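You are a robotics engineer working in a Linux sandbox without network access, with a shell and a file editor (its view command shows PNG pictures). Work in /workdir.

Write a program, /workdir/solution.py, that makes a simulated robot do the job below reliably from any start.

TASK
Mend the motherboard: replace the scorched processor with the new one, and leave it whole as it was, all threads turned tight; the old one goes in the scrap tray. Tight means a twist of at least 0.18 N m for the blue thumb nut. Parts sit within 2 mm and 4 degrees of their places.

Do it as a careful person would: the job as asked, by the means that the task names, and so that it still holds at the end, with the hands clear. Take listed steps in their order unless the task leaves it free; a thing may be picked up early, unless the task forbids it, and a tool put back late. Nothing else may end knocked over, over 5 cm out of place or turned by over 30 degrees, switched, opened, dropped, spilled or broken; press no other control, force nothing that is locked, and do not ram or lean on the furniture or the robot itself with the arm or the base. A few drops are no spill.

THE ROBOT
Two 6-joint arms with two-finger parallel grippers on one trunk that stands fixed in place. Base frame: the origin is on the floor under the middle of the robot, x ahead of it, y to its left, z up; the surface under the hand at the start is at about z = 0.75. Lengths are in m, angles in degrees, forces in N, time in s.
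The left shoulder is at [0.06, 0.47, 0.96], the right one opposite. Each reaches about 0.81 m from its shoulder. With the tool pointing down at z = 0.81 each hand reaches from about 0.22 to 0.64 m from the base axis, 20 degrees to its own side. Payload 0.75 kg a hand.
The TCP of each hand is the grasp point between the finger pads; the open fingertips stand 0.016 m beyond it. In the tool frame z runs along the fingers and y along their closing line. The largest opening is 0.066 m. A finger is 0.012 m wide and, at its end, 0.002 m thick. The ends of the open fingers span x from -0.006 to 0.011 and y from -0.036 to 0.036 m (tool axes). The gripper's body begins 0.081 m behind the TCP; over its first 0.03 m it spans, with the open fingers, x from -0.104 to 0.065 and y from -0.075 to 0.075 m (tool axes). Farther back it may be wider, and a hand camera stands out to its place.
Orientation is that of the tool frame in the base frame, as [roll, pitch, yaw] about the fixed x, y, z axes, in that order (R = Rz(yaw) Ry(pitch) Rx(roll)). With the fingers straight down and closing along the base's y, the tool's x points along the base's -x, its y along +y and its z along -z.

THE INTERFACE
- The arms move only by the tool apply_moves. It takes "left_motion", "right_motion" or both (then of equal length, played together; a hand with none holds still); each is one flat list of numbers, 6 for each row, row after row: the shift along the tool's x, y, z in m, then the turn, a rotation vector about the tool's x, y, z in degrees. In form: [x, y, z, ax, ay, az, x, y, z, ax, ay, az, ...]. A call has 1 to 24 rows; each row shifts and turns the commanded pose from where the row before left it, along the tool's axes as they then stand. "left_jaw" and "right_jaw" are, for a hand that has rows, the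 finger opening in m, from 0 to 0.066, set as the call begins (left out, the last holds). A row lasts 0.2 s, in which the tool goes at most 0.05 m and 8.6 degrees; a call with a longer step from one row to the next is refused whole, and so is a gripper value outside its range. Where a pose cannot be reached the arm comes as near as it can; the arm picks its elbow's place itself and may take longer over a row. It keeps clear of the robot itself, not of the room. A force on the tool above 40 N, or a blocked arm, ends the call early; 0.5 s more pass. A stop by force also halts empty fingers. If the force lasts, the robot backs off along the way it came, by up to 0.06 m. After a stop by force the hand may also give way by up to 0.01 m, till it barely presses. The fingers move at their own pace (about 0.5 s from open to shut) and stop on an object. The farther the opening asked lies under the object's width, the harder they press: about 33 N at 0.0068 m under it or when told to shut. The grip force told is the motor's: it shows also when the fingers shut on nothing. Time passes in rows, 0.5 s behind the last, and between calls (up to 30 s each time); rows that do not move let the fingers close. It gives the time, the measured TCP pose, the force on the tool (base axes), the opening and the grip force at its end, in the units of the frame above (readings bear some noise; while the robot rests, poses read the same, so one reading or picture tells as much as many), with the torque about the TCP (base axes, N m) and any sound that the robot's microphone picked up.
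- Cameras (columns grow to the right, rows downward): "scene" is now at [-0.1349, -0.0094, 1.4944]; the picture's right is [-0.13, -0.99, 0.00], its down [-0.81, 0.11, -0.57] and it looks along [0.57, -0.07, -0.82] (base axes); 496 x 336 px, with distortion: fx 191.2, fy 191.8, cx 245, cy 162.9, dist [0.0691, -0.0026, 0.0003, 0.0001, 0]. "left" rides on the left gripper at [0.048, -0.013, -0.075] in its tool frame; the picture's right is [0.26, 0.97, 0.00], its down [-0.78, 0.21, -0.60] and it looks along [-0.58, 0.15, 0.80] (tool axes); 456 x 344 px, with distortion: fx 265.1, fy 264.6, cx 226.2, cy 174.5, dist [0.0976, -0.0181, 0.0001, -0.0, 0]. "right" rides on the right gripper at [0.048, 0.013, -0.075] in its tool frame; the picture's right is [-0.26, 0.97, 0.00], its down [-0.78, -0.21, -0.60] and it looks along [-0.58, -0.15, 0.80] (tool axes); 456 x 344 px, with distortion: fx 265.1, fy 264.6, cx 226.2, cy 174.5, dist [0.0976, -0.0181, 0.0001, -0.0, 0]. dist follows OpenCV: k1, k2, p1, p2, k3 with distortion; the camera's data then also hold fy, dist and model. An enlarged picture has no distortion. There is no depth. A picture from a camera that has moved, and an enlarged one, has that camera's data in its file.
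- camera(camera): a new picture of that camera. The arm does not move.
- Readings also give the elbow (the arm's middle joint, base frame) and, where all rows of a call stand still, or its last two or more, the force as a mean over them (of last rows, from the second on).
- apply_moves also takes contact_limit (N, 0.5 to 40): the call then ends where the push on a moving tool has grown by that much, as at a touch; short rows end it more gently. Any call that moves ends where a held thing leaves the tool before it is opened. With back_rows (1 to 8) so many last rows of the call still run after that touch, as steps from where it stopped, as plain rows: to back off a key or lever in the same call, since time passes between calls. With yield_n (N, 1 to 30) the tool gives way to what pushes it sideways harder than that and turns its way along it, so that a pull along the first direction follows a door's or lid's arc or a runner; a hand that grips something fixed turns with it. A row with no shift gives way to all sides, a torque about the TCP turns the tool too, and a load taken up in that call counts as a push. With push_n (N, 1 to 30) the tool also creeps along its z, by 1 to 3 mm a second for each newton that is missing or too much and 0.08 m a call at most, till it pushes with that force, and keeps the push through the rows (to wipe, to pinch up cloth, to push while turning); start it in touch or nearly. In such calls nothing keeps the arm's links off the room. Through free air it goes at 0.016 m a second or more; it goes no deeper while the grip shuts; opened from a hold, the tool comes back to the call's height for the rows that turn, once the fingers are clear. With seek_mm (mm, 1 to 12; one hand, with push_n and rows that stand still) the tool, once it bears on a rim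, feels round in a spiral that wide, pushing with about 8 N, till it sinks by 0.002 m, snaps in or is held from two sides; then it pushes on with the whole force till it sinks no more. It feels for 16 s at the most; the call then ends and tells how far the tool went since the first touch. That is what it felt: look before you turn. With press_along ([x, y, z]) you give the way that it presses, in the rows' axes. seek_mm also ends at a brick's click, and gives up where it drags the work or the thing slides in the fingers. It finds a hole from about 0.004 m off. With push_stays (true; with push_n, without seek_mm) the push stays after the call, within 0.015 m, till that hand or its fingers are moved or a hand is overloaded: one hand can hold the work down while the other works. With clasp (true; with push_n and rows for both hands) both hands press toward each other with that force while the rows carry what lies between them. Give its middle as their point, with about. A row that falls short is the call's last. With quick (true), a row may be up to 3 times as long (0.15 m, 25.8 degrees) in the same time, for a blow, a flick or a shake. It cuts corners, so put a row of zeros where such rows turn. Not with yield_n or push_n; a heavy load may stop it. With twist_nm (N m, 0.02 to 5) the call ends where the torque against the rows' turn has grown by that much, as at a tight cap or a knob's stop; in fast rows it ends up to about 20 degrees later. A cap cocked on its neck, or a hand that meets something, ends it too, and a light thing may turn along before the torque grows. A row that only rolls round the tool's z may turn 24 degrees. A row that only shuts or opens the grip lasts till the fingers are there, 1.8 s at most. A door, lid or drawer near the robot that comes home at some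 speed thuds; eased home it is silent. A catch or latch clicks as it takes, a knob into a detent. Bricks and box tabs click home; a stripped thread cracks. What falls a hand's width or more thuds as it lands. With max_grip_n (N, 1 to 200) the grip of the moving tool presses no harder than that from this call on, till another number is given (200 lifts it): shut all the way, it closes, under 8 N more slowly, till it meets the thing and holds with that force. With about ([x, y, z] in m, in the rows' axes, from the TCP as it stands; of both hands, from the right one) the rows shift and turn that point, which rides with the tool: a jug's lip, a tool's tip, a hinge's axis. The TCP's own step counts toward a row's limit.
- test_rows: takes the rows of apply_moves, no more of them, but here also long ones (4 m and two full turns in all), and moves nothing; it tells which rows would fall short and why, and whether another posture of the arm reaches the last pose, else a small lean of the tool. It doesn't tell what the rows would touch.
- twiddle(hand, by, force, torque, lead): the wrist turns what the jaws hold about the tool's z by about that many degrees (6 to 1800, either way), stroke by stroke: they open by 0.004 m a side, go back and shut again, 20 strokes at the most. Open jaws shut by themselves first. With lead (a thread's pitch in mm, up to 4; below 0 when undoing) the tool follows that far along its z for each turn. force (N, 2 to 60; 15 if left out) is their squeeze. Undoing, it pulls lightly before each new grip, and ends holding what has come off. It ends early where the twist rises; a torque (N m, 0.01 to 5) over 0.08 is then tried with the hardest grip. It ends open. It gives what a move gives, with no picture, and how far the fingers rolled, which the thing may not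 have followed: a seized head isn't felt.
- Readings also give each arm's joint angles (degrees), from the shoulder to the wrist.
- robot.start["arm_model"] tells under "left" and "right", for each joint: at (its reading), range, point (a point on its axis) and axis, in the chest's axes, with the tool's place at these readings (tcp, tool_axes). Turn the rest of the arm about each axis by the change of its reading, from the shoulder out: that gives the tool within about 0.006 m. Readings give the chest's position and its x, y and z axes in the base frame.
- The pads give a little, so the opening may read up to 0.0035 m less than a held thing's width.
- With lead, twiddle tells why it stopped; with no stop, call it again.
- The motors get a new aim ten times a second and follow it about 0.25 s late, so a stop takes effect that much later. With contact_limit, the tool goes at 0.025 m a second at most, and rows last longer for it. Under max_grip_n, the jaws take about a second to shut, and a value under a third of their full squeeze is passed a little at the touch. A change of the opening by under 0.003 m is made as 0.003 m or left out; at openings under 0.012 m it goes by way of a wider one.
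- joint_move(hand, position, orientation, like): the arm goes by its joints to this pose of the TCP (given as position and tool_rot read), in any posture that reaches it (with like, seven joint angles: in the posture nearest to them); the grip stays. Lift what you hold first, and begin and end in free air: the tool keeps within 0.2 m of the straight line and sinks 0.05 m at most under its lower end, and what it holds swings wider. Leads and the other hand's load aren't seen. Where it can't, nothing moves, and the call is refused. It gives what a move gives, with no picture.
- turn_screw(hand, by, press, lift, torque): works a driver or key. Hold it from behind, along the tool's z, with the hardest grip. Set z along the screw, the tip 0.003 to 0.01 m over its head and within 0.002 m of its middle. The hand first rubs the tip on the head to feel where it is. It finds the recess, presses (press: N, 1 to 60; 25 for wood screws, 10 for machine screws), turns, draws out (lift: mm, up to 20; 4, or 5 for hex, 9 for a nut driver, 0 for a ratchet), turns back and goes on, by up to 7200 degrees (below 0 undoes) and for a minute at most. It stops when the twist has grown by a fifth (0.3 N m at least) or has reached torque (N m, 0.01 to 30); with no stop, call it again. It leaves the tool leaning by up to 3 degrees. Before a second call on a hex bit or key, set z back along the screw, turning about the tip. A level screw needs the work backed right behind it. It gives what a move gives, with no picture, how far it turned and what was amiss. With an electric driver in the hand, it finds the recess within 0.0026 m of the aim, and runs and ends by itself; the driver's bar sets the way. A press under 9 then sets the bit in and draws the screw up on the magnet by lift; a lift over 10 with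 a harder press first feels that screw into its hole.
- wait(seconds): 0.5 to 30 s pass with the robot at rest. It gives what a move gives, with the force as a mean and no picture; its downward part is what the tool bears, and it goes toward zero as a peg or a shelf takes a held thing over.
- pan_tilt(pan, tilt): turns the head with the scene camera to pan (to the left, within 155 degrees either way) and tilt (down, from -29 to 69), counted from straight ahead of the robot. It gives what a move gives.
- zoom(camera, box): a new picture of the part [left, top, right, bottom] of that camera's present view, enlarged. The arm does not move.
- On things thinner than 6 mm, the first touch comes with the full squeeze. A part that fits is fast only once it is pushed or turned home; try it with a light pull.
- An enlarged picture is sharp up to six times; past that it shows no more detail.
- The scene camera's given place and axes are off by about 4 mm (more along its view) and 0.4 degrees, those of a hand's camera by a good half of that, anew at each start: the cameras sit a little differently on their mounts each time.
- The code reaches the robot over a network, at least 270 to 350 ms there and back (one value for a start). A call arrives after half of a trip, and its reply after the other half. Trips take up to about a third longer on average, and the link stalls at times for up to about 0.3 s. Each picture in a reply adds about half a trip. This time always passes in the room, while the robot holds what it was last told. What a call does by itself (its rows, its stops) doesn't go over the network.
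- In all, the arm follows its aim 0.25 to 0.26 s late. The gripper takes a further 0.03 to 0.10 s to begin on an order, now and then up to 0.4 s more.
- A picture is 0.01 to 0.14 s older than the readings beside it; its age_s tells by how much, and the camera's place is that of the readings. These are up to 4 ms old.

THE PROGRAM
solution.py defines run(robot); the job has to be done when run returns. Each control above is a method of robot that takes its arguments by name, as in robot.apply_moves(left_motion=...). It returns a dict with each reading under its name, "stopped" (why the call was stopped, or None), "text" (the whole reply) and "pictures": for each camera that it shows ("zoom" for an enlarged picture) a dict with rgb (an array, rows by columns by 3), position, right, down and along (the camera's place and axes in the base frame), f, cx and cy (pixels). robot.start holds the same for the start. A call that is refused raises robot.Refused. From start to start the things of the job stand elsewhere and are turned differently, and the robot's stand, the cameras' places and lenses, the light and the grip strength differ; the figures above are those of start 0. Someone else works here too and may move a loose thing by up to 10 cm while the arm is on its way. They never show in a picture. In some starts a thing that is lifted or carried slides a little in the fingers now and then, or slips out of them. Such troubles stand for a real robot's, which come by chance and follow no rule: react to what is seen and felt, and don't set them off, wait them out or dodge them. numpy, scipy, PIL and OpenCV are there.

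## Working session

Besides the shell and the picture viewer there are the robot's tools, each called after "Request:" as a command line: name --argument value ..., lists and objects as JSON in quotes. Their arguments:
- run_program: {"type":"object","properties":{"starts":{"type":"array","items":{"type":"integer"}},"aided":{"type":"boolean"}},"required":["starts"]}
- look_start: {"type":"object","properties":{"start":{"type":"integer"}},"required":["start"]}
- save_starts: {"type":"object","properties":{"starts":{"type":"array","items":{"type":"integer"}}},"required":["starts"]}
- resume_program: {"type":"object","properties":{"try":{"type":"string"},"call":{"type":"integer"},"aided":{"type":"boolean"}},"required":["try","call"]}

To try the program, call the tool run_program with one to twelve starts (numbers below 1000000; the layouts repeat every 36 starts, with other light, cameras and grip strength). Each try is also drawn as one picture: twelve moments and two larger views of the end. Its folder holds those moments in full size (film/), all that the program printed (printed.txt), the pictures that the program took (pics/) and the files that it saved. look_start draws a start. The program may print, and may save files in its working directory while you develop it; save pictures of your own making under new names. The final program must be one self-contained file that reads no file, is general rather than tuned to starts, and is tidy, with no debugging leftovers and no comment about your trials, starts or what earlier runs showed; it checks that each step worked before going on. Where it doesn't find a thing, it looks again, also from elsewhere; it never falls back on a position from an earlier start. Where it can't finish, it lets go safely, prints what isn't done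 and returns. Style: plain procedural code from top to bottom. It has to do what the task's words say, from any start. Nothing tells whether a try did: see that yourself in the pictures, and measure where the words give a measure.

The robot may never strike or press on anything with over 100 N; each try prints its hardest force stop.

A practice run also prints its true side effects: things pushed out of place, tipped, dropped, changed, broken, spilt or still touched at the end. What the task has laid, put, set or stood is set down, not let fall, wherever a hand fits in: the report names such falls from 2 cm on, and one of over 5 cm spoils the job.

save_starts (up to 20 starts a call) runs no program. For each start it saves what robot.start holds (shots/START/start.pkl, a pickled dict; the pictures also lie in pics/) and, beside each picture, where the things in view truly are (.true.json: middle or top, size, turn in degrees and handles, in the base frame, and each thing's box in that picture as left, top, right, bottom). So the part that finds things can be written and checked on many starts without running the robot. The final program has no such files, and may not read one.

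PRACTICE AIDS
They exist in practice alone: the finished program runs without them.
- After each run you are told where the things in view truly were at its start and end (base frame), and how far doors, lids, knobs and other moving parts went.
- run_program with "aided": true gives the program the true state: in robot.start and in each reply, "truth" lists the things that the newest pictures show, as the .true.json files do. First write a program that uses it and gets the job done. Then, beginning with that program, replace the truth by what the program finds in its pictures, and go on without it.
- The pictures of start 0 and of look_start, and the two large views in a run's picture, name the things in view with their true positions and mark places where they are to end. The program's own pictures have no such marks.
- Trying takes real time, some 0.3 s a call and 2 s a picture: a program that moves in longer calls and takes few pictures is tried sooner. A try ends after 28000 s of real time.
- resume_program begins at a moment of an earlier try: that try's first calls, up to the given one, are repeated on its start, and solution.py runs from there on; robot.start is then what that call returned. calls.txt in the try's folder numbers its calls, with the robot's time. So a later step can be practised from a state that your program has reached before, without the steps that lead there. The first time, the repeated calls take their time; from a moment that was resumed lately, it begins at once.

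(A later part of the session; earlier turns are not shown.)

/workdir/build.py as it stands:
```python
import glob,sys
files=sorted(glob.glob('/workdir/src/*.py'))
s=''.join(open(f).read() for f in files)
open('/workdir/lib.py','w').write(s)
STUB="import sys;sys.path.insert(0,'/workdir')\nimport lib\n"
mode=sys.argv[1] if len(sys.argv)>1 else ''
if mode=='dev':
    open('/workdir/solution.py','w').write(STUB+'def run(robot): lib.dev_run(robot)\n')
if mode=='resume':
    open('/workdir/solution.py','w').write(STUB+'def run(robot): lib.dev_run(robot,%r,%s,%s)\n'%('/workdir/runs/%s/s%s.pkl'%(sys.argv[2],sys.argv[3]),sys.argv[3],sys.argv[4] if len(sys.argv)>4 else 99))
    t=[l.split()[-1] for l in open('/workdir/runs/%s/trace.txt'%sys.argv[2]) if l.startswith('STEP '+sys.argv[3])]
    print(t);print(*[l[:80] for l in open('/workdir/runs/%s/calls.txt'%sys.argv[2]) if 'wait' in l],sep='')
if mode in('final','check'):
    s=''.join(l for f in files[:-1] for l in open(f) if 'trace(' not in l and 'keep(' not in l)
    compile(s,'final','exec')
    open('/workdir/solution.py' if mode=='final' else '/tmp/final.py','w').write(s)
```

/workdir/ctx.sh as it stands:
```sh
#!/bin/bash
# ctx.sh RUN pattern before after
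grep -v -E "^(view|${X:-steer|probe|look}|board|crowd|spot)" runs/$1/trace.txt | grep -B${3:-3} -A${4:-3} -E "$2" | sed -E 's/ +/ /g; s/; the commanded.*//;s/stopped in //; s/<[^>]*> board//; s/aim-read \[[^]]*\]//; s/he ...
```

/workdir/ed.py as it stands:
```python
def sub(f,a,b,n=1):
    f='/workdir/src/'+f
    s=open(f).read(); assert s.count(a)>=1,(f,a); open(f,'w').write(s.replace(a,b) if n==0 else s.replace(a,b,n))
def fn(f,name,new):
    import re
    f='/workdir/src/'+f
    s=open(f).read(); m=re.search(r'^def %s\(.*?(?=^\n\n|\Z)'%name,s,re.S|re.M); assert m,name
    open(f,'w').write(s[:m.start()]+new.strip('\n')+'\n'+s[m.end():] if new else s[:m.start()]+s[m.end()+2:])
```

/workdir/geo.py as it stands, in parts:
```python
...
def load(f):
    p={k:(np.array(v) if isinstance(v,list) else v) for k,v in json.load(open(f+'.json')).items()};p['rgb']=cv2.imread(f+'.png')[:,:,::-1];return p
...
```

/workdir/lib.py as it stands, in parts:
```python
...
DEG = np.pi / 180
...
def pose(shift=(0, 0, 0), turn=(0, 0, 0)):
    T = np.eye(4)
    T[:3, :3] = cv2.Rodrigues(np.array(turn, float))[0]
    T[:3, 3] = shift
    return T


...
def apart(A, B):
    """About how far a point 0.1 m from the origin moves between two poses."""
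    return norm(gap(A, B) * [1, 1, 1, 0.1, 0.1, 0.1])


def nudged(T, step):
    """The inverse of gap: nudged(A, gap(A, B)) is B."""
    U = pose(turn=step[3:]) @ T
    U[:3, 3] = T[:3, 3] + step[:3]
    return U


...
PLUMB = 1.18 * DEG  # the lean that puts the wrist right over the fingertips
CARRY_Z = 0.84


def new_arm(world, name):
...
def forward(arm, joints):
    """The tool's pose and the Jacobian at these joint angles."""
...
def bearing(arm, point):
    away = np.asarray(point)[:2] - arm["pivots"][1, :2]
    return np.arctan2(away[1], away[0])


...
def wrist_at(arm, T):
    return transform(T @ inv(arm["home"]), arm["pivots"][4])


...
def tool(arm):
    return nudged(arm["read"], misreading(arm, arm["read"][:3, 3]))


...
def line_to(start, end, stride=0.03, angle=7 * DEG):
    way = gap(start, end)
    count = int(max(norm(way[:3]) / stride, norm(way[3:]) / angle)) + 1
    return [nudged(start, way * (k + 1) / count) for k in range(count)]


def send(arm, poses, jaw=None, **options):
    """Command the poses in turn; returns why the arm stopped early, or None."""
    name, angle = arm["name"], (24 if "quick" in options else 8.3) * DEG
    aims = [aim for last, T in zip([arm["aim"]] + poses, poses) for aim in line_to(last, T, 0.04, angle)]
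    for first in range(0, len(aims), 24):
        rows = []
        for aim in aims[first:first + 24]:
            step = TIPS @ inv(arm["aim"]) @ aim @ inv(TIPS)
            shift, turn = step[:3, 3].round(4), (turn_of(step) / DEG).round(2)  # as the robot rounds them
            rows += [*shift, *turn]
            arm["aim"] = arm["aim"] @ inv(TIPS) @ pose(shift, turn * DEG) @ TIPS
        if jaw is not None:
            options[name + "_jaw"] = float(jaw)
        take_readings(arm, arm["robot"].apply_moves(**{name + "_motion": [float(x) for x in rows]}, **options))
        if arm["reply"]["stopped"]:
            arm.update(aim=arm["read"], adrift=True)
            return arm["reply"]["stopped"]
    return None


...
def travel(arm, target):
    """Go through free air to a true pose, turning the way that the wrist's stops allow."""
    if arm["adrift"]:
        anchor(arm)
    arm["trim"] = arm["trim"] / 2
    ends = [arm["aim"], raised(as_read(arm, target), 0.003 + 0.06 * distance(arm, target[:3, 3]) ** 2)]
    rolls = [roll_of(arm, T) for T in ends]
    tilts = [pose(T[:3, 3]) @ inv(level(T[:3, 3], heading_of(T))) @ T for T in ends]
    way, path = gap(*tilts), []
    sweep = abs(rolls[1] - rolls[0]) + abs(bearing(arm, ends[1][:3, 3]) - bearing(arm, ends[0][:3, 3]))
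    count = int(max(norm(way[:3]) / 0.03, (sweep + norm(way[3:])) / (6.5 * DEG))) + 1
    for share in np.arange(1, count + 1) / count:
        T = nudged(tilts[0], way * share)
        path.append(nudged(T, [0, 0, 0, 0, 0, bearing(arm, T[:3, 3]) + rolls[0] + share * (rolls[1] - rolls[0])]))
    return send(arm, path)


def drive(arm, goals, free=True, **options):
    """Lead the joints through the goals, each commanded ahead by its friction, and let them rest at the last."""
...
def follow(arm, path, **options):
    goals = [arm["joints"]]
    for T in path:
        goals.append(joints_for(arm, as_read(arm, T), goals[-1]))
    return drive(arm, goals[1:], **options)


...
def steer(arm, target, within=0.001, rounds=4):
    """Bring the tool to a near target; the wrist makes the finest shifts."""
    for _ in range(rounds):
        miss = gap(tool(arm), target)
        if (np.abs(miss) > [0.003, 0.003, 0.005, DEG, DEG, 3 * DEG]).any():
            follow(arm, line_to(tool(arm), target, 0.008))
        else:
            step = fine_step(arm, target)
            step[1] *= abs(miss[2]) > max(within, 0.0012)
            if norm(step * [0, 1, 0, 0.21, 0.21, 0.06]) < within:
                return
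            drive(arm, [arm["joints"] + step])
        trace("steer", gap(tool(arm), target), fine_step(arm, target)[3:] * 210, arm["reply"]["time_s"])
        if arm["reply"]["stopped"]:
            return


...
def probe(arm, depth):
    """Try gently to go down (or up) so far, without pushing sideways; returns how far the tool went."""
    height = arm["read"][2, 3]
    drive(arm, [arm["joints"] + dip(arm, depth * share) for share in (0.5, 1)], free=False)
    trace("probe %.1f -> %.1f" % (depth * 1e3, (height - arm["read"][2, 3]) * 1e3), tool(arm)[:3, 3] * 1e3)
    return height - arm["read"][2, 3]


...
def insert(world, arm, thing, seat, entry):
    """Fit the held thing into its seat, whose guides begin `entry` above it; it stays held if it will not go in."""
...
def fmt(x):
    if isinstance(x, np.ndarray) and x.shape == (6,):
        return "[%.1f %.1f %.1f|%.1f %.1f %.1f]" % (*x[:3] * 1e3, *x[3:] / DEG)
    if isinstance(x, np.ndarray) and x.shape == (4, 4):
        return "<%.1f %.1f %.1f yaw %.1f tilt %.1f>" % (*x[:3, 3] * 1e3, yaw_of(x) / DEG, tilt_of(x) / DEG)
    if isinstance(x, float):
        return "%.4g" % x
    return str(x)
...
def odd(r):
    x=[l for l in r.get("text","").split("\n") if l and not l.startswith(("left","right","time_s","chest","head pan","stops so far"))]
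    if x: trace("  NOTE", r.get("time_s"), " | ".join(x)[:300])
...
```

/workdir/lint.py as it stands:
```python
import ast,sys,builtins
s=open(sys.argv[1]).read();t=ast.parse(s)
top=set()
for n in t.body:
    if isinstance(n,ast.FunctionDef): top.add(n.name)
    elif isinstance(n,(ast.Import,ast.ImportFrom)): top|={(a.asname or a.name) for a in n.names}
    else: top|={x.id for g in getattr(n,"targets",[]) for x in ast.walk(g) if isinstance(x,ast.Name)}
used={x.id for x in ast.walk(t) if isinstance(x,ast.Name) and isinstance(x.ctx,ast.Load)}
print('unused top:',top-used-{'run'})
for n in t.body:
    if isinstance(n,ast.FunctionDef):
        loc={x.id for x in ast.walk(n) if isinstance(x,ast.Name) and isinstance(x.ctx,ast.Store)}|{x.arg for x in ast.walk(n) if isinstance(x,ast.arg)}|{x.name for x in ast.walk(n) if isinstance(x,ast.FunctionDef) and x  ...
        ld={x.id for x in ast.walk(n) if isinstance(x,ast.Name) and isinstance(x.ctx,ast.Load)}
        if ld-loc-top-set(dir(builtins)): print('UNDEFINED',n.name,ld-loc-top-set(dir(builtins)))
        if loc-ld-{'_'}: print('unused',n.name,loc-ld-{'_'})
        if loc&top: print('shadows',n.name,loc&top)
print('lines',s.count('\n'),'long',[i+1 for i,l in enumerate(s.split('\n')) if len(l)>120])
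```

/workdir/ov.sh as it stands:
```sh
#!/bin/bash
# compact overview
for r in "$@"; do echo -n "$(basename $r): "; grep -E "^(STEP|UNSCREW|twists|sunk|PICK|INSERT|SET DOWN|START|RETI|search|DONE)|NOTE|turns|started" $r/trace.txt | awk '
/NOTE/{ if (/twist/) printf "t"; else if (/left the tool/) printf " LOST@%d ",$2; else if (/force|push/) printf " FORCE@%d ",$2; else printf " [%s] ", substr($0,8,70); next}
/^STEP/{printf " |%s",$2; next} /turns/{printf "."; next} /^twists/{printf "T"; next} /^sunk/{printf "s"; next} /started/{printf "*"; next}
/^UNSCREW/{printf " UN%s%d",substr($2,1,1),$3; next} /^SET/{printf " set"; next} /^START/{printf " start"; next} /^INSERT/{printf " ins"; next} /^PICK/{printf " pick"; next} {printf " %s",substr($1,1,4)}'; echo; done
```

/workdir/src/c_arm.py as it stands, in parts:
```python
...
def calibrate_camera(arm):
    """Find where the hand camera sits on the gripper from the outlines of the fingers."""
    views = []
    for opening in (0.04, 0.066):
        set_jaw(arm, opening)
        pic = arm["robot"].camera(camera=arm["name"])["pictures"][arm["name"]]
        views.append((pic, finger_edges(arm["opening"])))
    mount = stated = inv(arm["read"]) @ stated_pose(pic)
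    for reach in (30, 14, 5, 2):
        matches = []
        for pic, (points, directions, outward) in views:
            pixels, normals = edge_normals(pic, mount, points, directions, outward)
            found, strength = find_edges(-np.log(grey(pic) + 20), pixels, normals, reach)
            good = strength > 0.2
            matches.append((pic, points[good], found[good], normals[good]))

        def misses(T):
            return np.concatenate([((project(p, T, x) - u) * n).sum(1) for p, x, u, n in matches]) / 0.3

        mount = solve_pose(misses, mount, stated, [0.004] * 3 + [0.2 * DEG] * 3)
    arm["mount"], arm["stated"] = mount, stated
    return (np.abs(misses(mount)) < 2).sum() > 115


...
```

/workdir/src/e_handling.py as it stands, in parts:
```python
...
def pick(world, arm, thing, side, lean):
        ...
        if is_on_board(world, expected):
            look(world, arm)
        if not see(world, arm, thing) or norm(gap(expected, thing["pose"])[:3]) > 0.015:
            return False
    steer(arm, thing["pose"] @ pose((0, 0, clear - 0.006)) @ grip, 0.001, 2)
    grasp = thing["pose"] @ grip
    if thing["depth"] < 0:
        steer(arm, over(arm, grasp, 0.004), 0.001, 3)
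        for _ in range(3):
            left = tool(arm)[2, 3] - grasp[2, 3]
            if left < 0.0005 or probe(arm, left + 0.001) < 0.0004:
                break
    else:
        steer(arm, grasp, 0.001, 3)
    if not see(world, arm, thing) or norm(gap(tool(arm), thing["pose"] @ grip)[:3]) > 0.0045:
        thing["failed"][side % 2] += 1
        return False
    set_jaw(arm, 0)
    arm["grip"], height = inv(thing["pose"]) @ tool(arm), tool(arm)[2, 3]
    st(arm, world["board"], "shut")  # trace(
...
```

```bash
cd /workdir; ./ov.sh runs/043*; X="probe" W=160 ./ctx.sh 043_start165 "NOTE" 8 8 | head -40; grep -H "^twists" runs/043*/trace.txt | sed -E 's/ +/ /g; s/runs.043_start//; s/.trace.txt:twists//; s/0\././g'
```

```text
043_start144:  |0 |1 UNl1........ set UNr1........ set |2 pick set |3 pick set |4 pick ins pick ins |5 pick ins |6 pick starts*.......T pick starts*.......T DONE
043_start146:  |0 |1 UNl1........ set UNl25................... set |2 pick set |3 pick set pick LOST@717  pick set |4 pick LOST@839  pick ins |5 pick ins |6 pick starts*.......T pick starts*..................T DONE
043_start147:  |0 |1 UNl1........ set UNr1........ set |2 pick set |3 pick set |4 pick ins |5 pick ins |6 pick starts*.......T pick starts*.......T DONE
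043_start150:  |0 |1 UNr25........................... set UNr1........ set |2 pick set |3 pick set |4 pick set pick ins |5 pick LOST@956  pick ins |6 pick starts*...........................T pick starts*.......T DONE
043_start154:  |0 |1 UNl1........ set UNl1........ set |2 pick set |3 pick set pick set |4 pick set pick ins |5 pick ins |6 pick starts*.......T pick starts*.......T DONE
043_start155:  |0 |1 UNr25........................ set UNr1........ set |2 pick set |3 pick set |4 pick set LOST@806  pick set pick pick set pick pick set pick ins |5 pick ins |6 pick starts*........................T pick starts*.......T DONE
043_start156:  |0 |1 UNl1........ set UNr19................. set |2 pick set |3 pick set pick set |4 pick ins |5 pick ins |6 pick starts*.......T pick pick starts*...............T DONE
043_start159:  |0 |1 UNl1........ set UNr1........ set |2 pick set |3 pick set |4 pick set pick ins |5 pick ins |6 pick starts*.......T pick starts*.......T DONE
043_start165:  |0 |1 UNl16................ set UNl25......................... set |2 pick set |3 pick set FORCE@875  pick set pick set |4 pick set pick ins |5 pick ins |6 pick starts*...............T pick starts*........................T DONE
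043_start167:  |0 |1 UNl1........ set UNr13................. set |2 pick set |3 pick set |4 pick ins |5 pick ins |6 pick starts*.......T pick starts*...............T DONE
043_start168:  |0 |1 UNl1........ set UNl1........ set |2 pick set |3 pick set pick set |4 pick ins |5 pick ins |6 pick starts*.......T pick starts*.......T DONE
043_start169:  |0 |1 UNl16.................... set UNr1........ set |2 pick set |3 pick set |4 pick set pick pick set pick ins |5 pick ins |6 pick pick starts*...................T pick starts*.......T DONE
 shut t 837.1 [ -0.46 0.17 771.77]  roll 98 F [21.7, -16.1, 0.3] [0.17, 0.27, -0.11] 0.0363 32.5 
see scorched  0.9561  <-1.1 -0.2 842.5 yaw 0.4 tilt 1.3> hand [ 0.85 0.07 -3.66]
SET DOWN scorched  <308.0 20.0 750.0 yaw 30.0 tilt 0.0>
look 400 [-0.4 -1.4 0.3|0.4 -1.0 0.5]
steer [-134.9 -45.3 -21.3|0.8 3.6 -159.7] [ 132.46 44.06 -615.77] 857.2
look 329 [0.2 1.0 -0.7|0.1 -0.1 -0.7]
see scorched  0.9217  <27.8 -56.0 791.5 yaw -56.2 tilt 2.4> hand [ 1.01 0.08 -3.62]
steer [-139.7 -41.2 -21.9|3.0 0.4 -160.5] [ 132.77 50.69 -620.53] 867.9
 NOTE 875.6 row 14 (left hand): the force on the tool passed its limit at 45 N 
steer [-91.5 -43.4 -18.5|2.7 -4.2 167.7] [ 96.55 38.59 600.71] 875.6
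see scorched  0.9915  <48.4 -94.1 776.8 yaw -23.0 tilt 3.7> hand [ 0.14 0.06 -1.75]
look 687 [-0.8 0.6 -2.2|0.1 0.2 -0.2]
see scorched  0.9461  <42.4 -110.5 758.6 yaw -3.6 tilt 26.3> hand [ 1.93 0.16 91.94]
BRING scorched  112.4 8.301 1.648 False
PICK scorched  left 1 -19
steer [0.4 -1.0 0.5|-0.1 -0.0 0.1] [ 0.29 -0.84 0.35] 909.5
see scorched  0.988  <41.7 -110.3 757.1 yaw -3.3 tilt 23.5> hand [-10.69 -0.03 29.47]
144 [.3 .37 .36]
144 [.18 .31 .45 .49]
146 [.11 .06 .12 .26 .26 .36 .4 ]
146 [.12 .12 .05 .07 .15 .2 .28 .31 .34 .25 .4 .27 .25 .26 .24 .21]
147 [.12 .13 .14 .22 .29 .34 .38]
147 [.18 .2 .25 .25 .28 .31 .34 .46]
150 [153.8 75.5 189.8|15.4 18.9 23.0]
150 [.12 .11 .17 .19 .31 .35 .39]
154 [75.6 165.9 281.4|9.4 22.0 22.3]
154 [.14 .1 .14 .21 .24 .34 .44]
155 [.08 .08 .1 .09 .19 .23 .28 .28 .36 .3 .3 .28 .2 .16 .17 .14]
155 [164.1 163.4 178.6|13.3 18.9 22.9]
156 [.04 .24 .18 .33 .38]
156 [6.0 195.2 214.7|17.6 21.3 22.2]
159 [.26 .38 .39]
159 [.17 .13 .16 .25 .3 .39 .37]
165 [.11 .14 .13 .21 .2 .28 .28 .32 .37 .38]
165 [.09 .12 .17 .06 .03 .1 .09 .14 .19 .19 .25 .27 .32 .26 .26 .25]
167 [.16 .08 .13 .18 .23 .36 .35]
167 [.18 .19 .23 .17 .04 .04 .08 .15 .23 .3 .35 .32 .38 .32 .31 .37]
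168 [.13 .03 .15 .26 .26 .33 .36 .5 ]
168 [.24 .34 .41]
169 [.13 .23 .14 .17 .11 .04 .14 .21 .28 .29 .3 .35 .31 .3 .27 .21]
169 [141.6 111.4 144.0|13.6 19.3 21.1]
```

```bash
cd /workdir && grep -E -B22 -A12 "^SET DOWN scorched" runs/043_start165/trace.txt | grep -E "PICK|BRING|spot|view" | head -14; grep -E " 8[3-8][0-9]\.[0-9] s" runs/043_start165/calls.txt | tr '\n' ';'; python3 - <<'EOF'
from lib import *
import glob
for f in sorted(glob.glob('runs/043_start165/views/*.pkl'))[84:100]:
    v=pickle.load(open(f,'rb'))
    if 'joints' in v: print(f[-7:-4],np.round(v['joints']/DEG),fmt(v['read']))
EOF
```

```text
view 82 819.3 True
view 83 819.3 None
view 84 823.1 True
view 85 823.1 None
view 86 834.9 None
view 87 842.4 None
spot 8.464 <308.0 20.0 750.0 yaw 30.0 tilt 0.0>
view 88 846.8 True
view 89 857.2 True
view 90 857.2 None
view 91 877.5 None
BRING scorched processor 112.4 8.301 1.648 False
PICK scorched processor left 1 -19
view 96 909.5 None
375 831.4 s apply_moves;376 833.0 s apply_moves;377 834.9 s apply_moves;378 835.2 s zoom;379 837.1 s apply_moves;380 839.5 s apply_moves;381 842.4 s apply_moves;382 842.7 s zoom;383 845.8 s apply_moves;384 846.8 s apply_moves;385 847.2 s camera;386 852.4 s apply_moves;387 857.2 s apply_moves;388 857.5 s camera;389 858.5 s zoom;390 863.0 s apply_moves;391 867.9 s apply_moves;392 871.8 s apply_moves;393 875.6 s apply_moves;394 877.5 s apply_moves;395 877.8 s zoom;396 879.9 s apply_moves;397 881.5 s apply_moves;398 884.4 s apply_moves;399 885.5 s joint_move;084 [38. 59. 43. 13. 76. 98.] <494.9 64.0 795.7 yaw 67.3 tilt 166.9>
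085 [38. 59. 43. 13. 76. 98.] <494.9 64.0 795.7 yaw 67.3 tilt 166.9>
086 [38. 62. 41. 13. 76. 98.] <495.0 64.7 774.5 yaw 58.4 tilt 167.2>
087 [ 38.  57.  37.  13.  84. 100.] <496.5 65.2 841.7 yaw 62.1 tilt 167.2>
088 [ 44.  68.  14.   9. 106.  50.] <441.6 53.6 849.2 yaw 3.4 tilt 167.7>
089 [44. 60. 41.  8. 87. 50.] <434.3 63.0 791.2 yaw -5.8 tilt 169.1>
090 [44. 60. 41.  8. 87. 50.] <434.3 63.0 791.2 yaw -5.8 tilt 169.1>
091 [46. 51. 61. 13. 74. 79.] <390.4 60.1 778.4 yaw -3.8 tilt 166.2>
094 [50. 39. 68.  3. 75. -3.] <381.1 70.8 852.8 yaw 71.6 tilt 176.6>
095 [50. 39. 68.  3. 75. -3.] <381.1 70.8 852.8 yaw 71.6 tilt 176.6>
096 [52. 37. 86. -2. 52. 24.] <365.9 80.0 787.2 yaw -36.2 tilt 174.3>
097 [52. 41. 81. -1. 55. 22.] <371.3 76.7 775.3 yaw -45.4 tilt 177.1>
098 [51. 44. 79. -1. 55. 22.] <377.6 75.3 757.4 yaw -19.6 tilt 177.8>
099 [51. 36. 76. -1. 66. 22.] <378.4 74.6 842.3 yaw -25.5 tilt 177.4>
```

```bash
cd /workdir && cat > solution.py <<'EOF'
import sys;sys.path.insert(0,'/workdir')
from lib import *
def run(robot):
    def go(rows):
        r=robot.apply_moves(left_motion=rows)
        print([l for l in r["text"].split("\n") if not l.startswith(("right_","chest","head","left_f","left_g","left_e"))],r["stopped"],[k for k in r if not k.startswith(("left_","right_"))])
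    go([-0.02,0,0,0,0,0]*16+[0.02,0,0,0,0,0]*8)
    go([0,0,0,0,0,0])
    go([0.02,0,0,0,0,0]*2)
    go([0.02,0,0,0,0,0]*2)
EOF
```

```text
(no output)
```

Request:
resume_program --try "043_start165" --call 1

```text
start 165: the program ran to its end; ended at 7 s after 4 calls; force stops 0; side effects: none; picture: runs/044_start165/film.png
truly, at the start (base frame, m): returned motherboard middle [0.495, 0.064, 0.772], turned -115.0 degrees; new processor middle [0.482, 0.314, 0.771], turned -169.0 degrees; heat sink middle [0.5, 0.062, 0.797], turned -115.0 degrees; blue thumb nut middle [0.528, 0.122, 0.794], turned -115.0 degrees; blue thumb nut middle [0.471, 0.003, 0.794], turned -115.0 degrees; scrap tray top [0.555, -0.202, 0.754], turned -103.0 degrees; scrap tray middle [0.555, -0.202, 0.761], turned -103.0 degrees; processor holder middle [0.485, 0.302, 0.76], turned -93.0 degrees
truly, at the end (base frame, m): returned motherboard middle [0.495, 0.064, 0.772], turned -115.0 degrees; new processor middle [0.482, 0.314, 0.771], turned -169.0 degrees; heat sink middle [0.5, 0.062, 0.797], turned -115.0 degrees; blue thumb nut middle [0.528, 0.122, 0.794], turned -115.0 degrees; blue thumb nut middle [0.471, 0.003, 0.794], turned -115.0 degrees; scrap tray top [0.555, -0.202, 0.754], turned -103.0 degrees; scrap tray middle [0.555, -0.202, 0.761], turned -103.0 degrees; processor holder middle [0.485, 0.302, 0.76], turned -93.0 degrees; processor change leaflet middle [0.756, 0.122, 0.883], turned -95.0 degrees
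['time_s: 3.6', 'left_position: [0.5164, 0.2095, 1.0543]', 'left_tool_rot: [179.6, -0.9, 179.8]', 'left_joint angles: [29.7, 47.3, 0.0, 16.1, 0.1, 117.6, 29.5]', 'left hand out of reach, approached as far as the arm can: row 8 (row 8: the arm is stretched; short by 0.003 m and 0.0 degrees)', "left joints allow a turn about the tool's z of: [200.0, -140.0]"] None ['stopped', 'text', 'time_s', 'left hand out of reach, approached as far as the arm can', "left joints allow a turn about the tool's z of", 'chest position', 'chest axes', 'head pan, tilt', 'pictures']
['time_s: 4.6', 'left_position: [0.5166, 0.2094, 1.0548]', 'left_tool_rot: [179.6, -0.8, 179.8]', 'left_mean force: [-9.26, 4.97, -2.85]', 'left_joint angles: [29.7, 47.4, 0.0, 15.8, 0.1, 117.7, 29.5]', "left joints allow a turn about the tool's z of: [200.0, -140.0]"] None ['stopped', 'text', 'time_s', "left joints allow a turn about the tool's z of", 'chest position', 'chest axes', 'head pan, tilt', 'pictures']
['time_s: 5.9', 'left_position: [0.4799, 0.2077, 1.0472]', 'left_tool_rot: [179.1, -1.6, 179.6]', 'left_joint angles: [32.0, 31.6, 0.0, 46.3, 0.1, 103.9, 31.5]', "left joints allow a turn about the tool's z of: [200.0, -140.0]"] None ['stopped', 'text', 'time_s', "left joints allow a turn about the tool's z of", 'chest position', 'chest axes', 'head pan, tilt', 'pictures']
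['time_s: 7.1', 'left_position: [0.4391, 0.2098, 1.0475]', 'left_tool_rot: [179.1, -1.4, 179.6]', 'left_joint angles: [34.4, 21.9, 0.0, 62.1, 0.1, 97.6, 34.0]', "left joints allow a turn about the tool's z of: [210.0, -140.0]"] None ['stopped', 'text', 'time_s', "left joints allow a turn about the tool's z of", 'chest position', 'chest axes', 'head pan, tilt', 'pictures']
```

```bash
cd /workdir && cat > e.py <<'EOF'
from ed import sub, fn
sub('c_arm.py','''returns why the arm stopped early, or None."""''','''True if the arm was stopped or fell short."""''')
sub('c_arm.py','''        if arm["reply"]["stopped"]:
            arm.update(aim=arm["read"], adrift=True)
            return arm["reply"]["stopped"]
    return None
''','''        if arm["reply"]["stopped"] or "out of reach" in arm["reply"]["text"] or apart(arm["aim"], arm["read"]) > 0.07:
            arm.update(aim=arm["read"], adrift=True)
            return True
    return False
''')
sub('c_arm.py','''        path.append(nudged(T, [0, 0, 0, 0, 0, bearing(arm, T[:3, 3]) + rolls[0] + share * (rolls[1] - rolls[0])]))
''','''        T = nudged(T, [0, 0, 0, 0, 0, bearing(arm, T[:3, 3]) + rolls[0] + share * (rolls[1] - rolls[0])])
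        away = wrist_at(arm, T) - arm["pivots"][1]
        path.append(pose(away * [1, 1, 0] * min(FULL_STRETCH / norm(away) - 1, 0)) @ T)
''')
sub('c_arm.py','''turning the way that the wrist's stops allow."""''','''keeping within the arm's reach and the wrist's stops."""''')
sub('c_arm.py','CARRY_Z = 0.84\n','CARRY_Z = 0.84\nFULL_STRETCH = 0.6\n')
sub('c_arm.py','            follow(arm, line_to(tool(arm), target, 0.008))','            stopped = follow(arm, line_to(tool(arm), target, 0.008))')
sub('c_arm.py','            drive(arm, [arm["joints"] + step])','            stopped = drive(arm, [arm["joints"] + step])')
sub('c_arm.py','''        if arm["reply"]["stopped"]:
            return
''','''        if stopped:
            return
''')
sub('z_dev.py','if l and not l.startswith(("left","right","time_s","chest","head pan","stops so far"))]','if l and not l.startswith(("left_","right_","left joints allow","right joints allow","time_s","chest","head pan","stops so far"))]')
EOF
python3 e.py; python3 build.py dev; python3 - <<'EOF'
from lib import *
w=pickle.load(open('runs/043_start165/s3.pkl','rb'));a=w['arms'][0]
for e in (15.8,20,25,30,43): print(e,norm(wrist_at(a,forward(a,np.radians([29.7,47.4,e,0,117,29]))[0])-a['pivots'][1]))
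EOF
sed -n '/^STEP 4/,/^STEP 5/p' runs/043_start155/trace.txt | grep -E "^(BRING|PICK|SET|see|crowd)|NOTE|shut" | sed -E 's/ +/ /g; s/board <[^>]*>//; s/new processor//; s/aim-read.*//' | cut -c1-110 | head -75
```

```text
15.8 0.6054146450960753
20 0.6041223847612383
25 0.6015262604342487
30 0.5977852038174718
43 0.5827575035586133
see  0.9211 <485.9 89.3 756.9 yaw 130.1 tilt 0.5>  hand [-29.27 -0.13 93.17]
crowding 0.4524 0.07143
BRING  561.5 1.487 9.778 False
PICK  left 3 1.18
see  0.9865 <484.8 87.7 758.4 yaw 129.9 tilt 1.0>  hand [ 2.06 -0.97 28.95]
see  0.986 <484.9 87.9 758.2 yaw 130.0 tilt 0.9>  hand [ 0.28 -0.14 16.1 ]
see  0.986 <484.9 87.7 758.3 yaw 129.9 tilt 0.9>  hand [-0.49 -0.08 0.41]
 shut t 795.7 [-205.12 -22.85 758.77] 
see  0.822 <482.7 89.3 838.7 yaw 130.0 tilt 0.9>  hand [-0.53 0.37 0.59]
SET DOWN  <356.0 0.0 750.0 yaw -15.0 tilt 0.0>
 NOTE 806 stopped in row 14 (left hand): the held thing left the tool; the commanded pose is now the measured 
see  0.988 <427.3 60.5 750.1 yaw 22.0 tilt 2.4>  hand [-14.65 17.72 96.39]
crowding 0 0
BRING  66.22 0.4547 9.711 False
PICK  left 3 1.18
see  1 <428.3 59.0 751.8 yaw 21.1 tilt 0.7>  hand [-1.49 0.2 28.22]
see  1 <427.0 59.9 752.0 yaw 21.1 tilt 1.1>  hand [ 3.25 -0.45 18.73]
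see  1 <427.2 60.2 751.7 yaw 21.0 tilt 0.9>  hand [ 0.96 -0.69 0.22]
 shut t 848 [-186.37 -82.21 751.94] 
see  0.9833 <428.5 61.0 840.5 yaw 20.7 tilt 1.3>  hand [ 0.98 0.16 -0.17]
SET DOWN  <356.0 0.0 750.0 yaw -15.0 tilt 0.0>
see  0.9583 <356.0 0.7 767.6 yaw -15.0 tilt 0.5>  hand [ 0.96 0.15 -0.14]
see  0.9917 <353.2 4.8 750.8 yaw -14.6 tilt 1.3>  hand [ 1.04 0.16 -0.23]
see  0.988 <352.8 4.9 749.8 yaw -13.6 tilt 2.8>  hand [-17.63 -3.52 98.58]
crowding 0 0
BRING  9.784 0.8231 9.784 True
PICK  right 0 -10
see  0
see  0.9247 <407.9 35.1 750.0 yaw -17.0 tilt 2.0>  hand [-21.52 62.41 99.4 ]
crowding 0 0.4444
BRING  66.22 0.7554 9.711 False
PICK  left 0 1.18
see  1 <408.3 35.3 751.9 yaw -17.0 tilt 0.6>  hand [-0.07 -1.54 27.61]
see  1 <408.0 35.0 751.9 yaw -17.1 tilt 0.8>  hand [-0.43 -1.53 15.96]
see  1 <408.5 35.1 751.6 yaw -17.3 tilt 1.1>  hand [0.94 0.05 0.67]
 shut t 957.4 [-165.38 -105.38 752.45] 
see  0.877 <407.8 31.9 838.4 yaw -17.0 tilt 0.7>  hand [1.03 0.18 0.68]
SET DOWN  <348.0 0.0 750.0 yaw 0.0 tilt 0.0>
see  0.9576 <347.1 -0.3 769.2 yaw 0.4 tilt 0.3>  hand [1.05 0.16 0.51]
see  0.9669 <346.3 2.5 751.1 yaw -0.1 tilt 0.9>  hand [1.06 0.14 0.5 ]
see  0.9102 <347.9 1.5 750.8 yaw 0.4 tilt 1.8>  hand [-17.12 -2.84 101.15]
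crowding 0 0
BRING  9.788 0.589 9.788 True
PICK  right 0 -10
see  1 <350.9 0.8 752.0 yaw 0.2 tilt 0.4>  hand [-9.47 1.01 25.66]
see  1 <350.8 0.6 752.0 yaw 0.2 tilt 0.6>  hand [-2.58 0.55 16.09]
see  1 <350.6 0.6 752.0 yaw 0.1 tilt 0.2>  hand [ 0.24 -1.95 5.11]
see  0.9341 <347.8 1.7 750.6 yaw 0.5 tilt 2.1>  hand [-14.24 -3.78 99.84]
crowding 0 0
BRING  69.71 0.5992 9.707 False
PICK  left 3 1.18
see  1 <348.0 1.4 751.4 yaw -0.1 tilt 0.9>  hand [-0.38 0.87 28.25]
see  1 <347.9 1.2 751.2 yaw -0.2 tilt 0.8>  hand [ 0.45 -0.04 18. ]
see  1 <348.1 1.7 751.5 yaw -0.3 tilt 0.8>  hand [ 0.65 -1.59 1.41]
 shut t 1086 [-141. -169.64 752.94] 
see  0.9439 <348.3 1.0 834.9 yaw -0.4 tilt 1.1>  hand [0.83 0.15 1.45]
SET DOWN  <340.0 -52.0 750.0 yaw 165.0 tilt 0.0>
see  1 <338.8 -49.9 767.8 yaw 164.9 tilt 0.5>  hand [0.83 0.15 1.41]
see  1 <339.3 -48.8 751.4 yaw 164.8 tilt 1.4>  hand [0.86 0.15 1.37]
see  0.9401 <340.1 -51.2 749.6 yaw 165.6 tilt 2.0>  hand [-18.73 -5.09 99.31]
crowding 0 0
BRING  10.69 0.4515 10.69 True
PICK  right 0 -10
see  1 <341.6 -50.4 750.3 yaw 165.8 tilt 0.4>  hand [-4.46 -1.99 28.03]
see  1 <341.1 -50.7 750.1 yaw 165.7 tilt 0.1>  hand [-2.78 -0.21 16.9 ]
see  1 <341.6 -50.5 750.4 yaw 165.8 tilt 0.4>  hand [-0.54 2.05 1.25]
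 shut t 1166 [ -94.48 -185.7 751.84] 
see  0.9832 <343.3 -48.3 839.9 yaw 165.2 tilt 0.4>  hand [-0.08 0.07 0.87]
see  0.9831 <538.7 -112.5 794.2 yaw -80.3 tilt 0.6>  hand [0.01 0.09 0.72]
see  0.9916 <541.4 -110.7 774.7 yaw -80.5 tilt 0.6>  hand [0.02 0.09 0.63]
see  0.9916 <541.5 -110.5 774.6 yaw -80.5 tilt 0.7>  hand [-0.01 0.06 0.69]
see  1 <541.5 -110.6 774.8 yaw -80.4 tilt 0.3>  hand [-1.75 0.83 14.44]
```

```bash
cd /workdir && cat > e.py <<'EOF'
from ed import sub, fn
sub('e_handling.py','''        for _ in range(3):
            left = tool(arm)[2, 3] - grasp[2, 3]
            if left < 0.0005 or probe(arm, left + 0.001) < 0.0004:
''','''        for beyond in (0.001, 0.002, 0.003):
            left = tool(arm)[2, 3] - grasp[2, 3]
            if left < 0.0005 or (probe(arm, left + beyond) < 0.0004 and left < 0.003):
''')
EOF
python3 e.py; python3 build.py dev; f(){ grep -E "^(BRING|PICK|SET|see|INS)|NOTE" | sed -E 's/ +/ /g; s/<[^>]*> board//; s/new processor//; s/thumb nut//' | cut -c1-110; }; sed -n '/^INSERT new/,/^STEP 5/p' runs/043_start144/trace.txt | f | head -9; echo; sed -n '/^PICK second/,$p' runs/043_start156/trace.txt | f | head -6;  echo; sed -n '/^PICK first/,$p' runs/043_start169/trace.txt | f | head -6; echo;  sed -n '/^STEP 4/,$p' runs/043_start169/trace.txt | f | sed -n 11,19p
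```

```text
INSERT 
see  0.812  <-2.2 -1.2 791.4 yaw -0.3 tilt 0.5> hand [1.78 0.11 1.52]
see  0.8739  <-0.3 0.0 774.1 yaw 0.3 tilt 1.3> hand [1.27 0.23 1.99]
see  0.8729  <1.5 -0.1 776.0 yaw -0.1 tilt 3.0> hand [1.69 0.15 1.12]
see  0.9478  <1.5 0.2 775.9 yaw 0.1 tilt 3.1> hand [1.75 0.12 0.88]
see  0.8547  <0.8 -0.1 774.4 yaw 0.1 tilt 2.0> hand [1.17 0.21 1.57]
see  0.9324  <1.7 0.3 776.5 yaw 0.0 tilt 3.4> hand [ 3.68 0.35 19.32]
see  0.9655  <2.3 -1.0 777.6 yaw 0.1 tilt 3.9> hand [-28.83 0.56 72.51]
BRING  2.253 2.218 1.393 True

PICK second  right 0 19
see second  0
see second  0
see second  0.925  <74.5 -147.0 752.9 yaw -91.5 tilt 5.3> hand [-18.89 -3.55 95.24]
PICK second  right 0 19
see second  0.95  <72.1 -147.0 750.9 yaw -28.9 tilt 2.4> hand [17.01 -0.1 39.55]

PICK first  left 0 19
see first  0
see first  0
see first  0.975  <-266.2 -75.3 755.5 yaw 169.4 tilt 3.4> hand [-25.2 3.13 93.98]
PICK first  left 0 19
see first  0.9  <-267.9 -73.2 747.5 yaw -95.1 tilt 1.7> hand [16.71 -3.01 44.8 ]

see  0.8623  <-81.6 -165.8 750.8 yaw 84.6 tilt 1.3> hand [-18.33 -3. 97.21]
BRING  5.776 0.5706 5.776 True
PICK  right 0 -7
see  1  <-85.5 -168.2 750.9 yaw 85.2 tilt 0.4> hand [-0.64 3.84 31. ]
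see  1  <-85.4 -168.3 750.8 yaw 85.2 tilt 0.3> hand [-2.28 0.21 16.95]
see  0.9527  <-85.5 -168.5 750.5 yaw 85.3 tilt 1.2> hand [ 0.25 -1.31 4.4 ]
see  0.9042  <-80.8 -165.8 750.3 yaw 84.9 tilt 1.5> hand [-19.64 -0.47 97.68]
BRING  65.72 0.5236 5.716 False
PICK  left 3 1.18
```

```bash
cd /workdir && cat > e.py <<'EOF'
from ed import sub, fn
sub('c_arm.py','arm["mount"], arm["stated"] = mount, stated','arm["mount"] = mount')
EOF
python3 e.py; python3 build.py final; python3 lint.py solution.py; grep -n -E "trace|keep\(|pickle|truth|open\(" solution.py; grep -n "#" solution.py | grep -v -- "-----" | cut -c1-150
```

```text
unused top: set()
UNDEFINED run {'trouble'}
lines 1576 long []
16:# The board's frame: origin under the socket, x along the studs, y toward the ports.
29:# "Tool" poses have the tool's axes, but their origin lies midway between the ends of the fingers.
414:# A joint rests beyond its command by its sag, give or take its friction; both grow with the arm's reach.
419:PLUMB = 1.18 * DEG  # the lean that puts the wrist right over the fingertips
538:            shift, turn = step[:3, 3].round(4), (turn_of(step) / DEG).round(2)  # as the robot rounds them
763:# Each part's frame has its origin in the middle of its underside.
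819:    lid[:, 0, 2] = CHIP_BASE + CHIP_RIM / np.maximum(facing(lid, eye), slope)  # the lid's side mirrors the rim
927:# depth: height of the fingertips in a grip; widths: the opening in a grip across the part's y and x;
928:# alike: the turn after which it looks the same; match: the share of its edges that must be found;
929:# slack: how far from its seat it may seem to be when it is within its guides.
```

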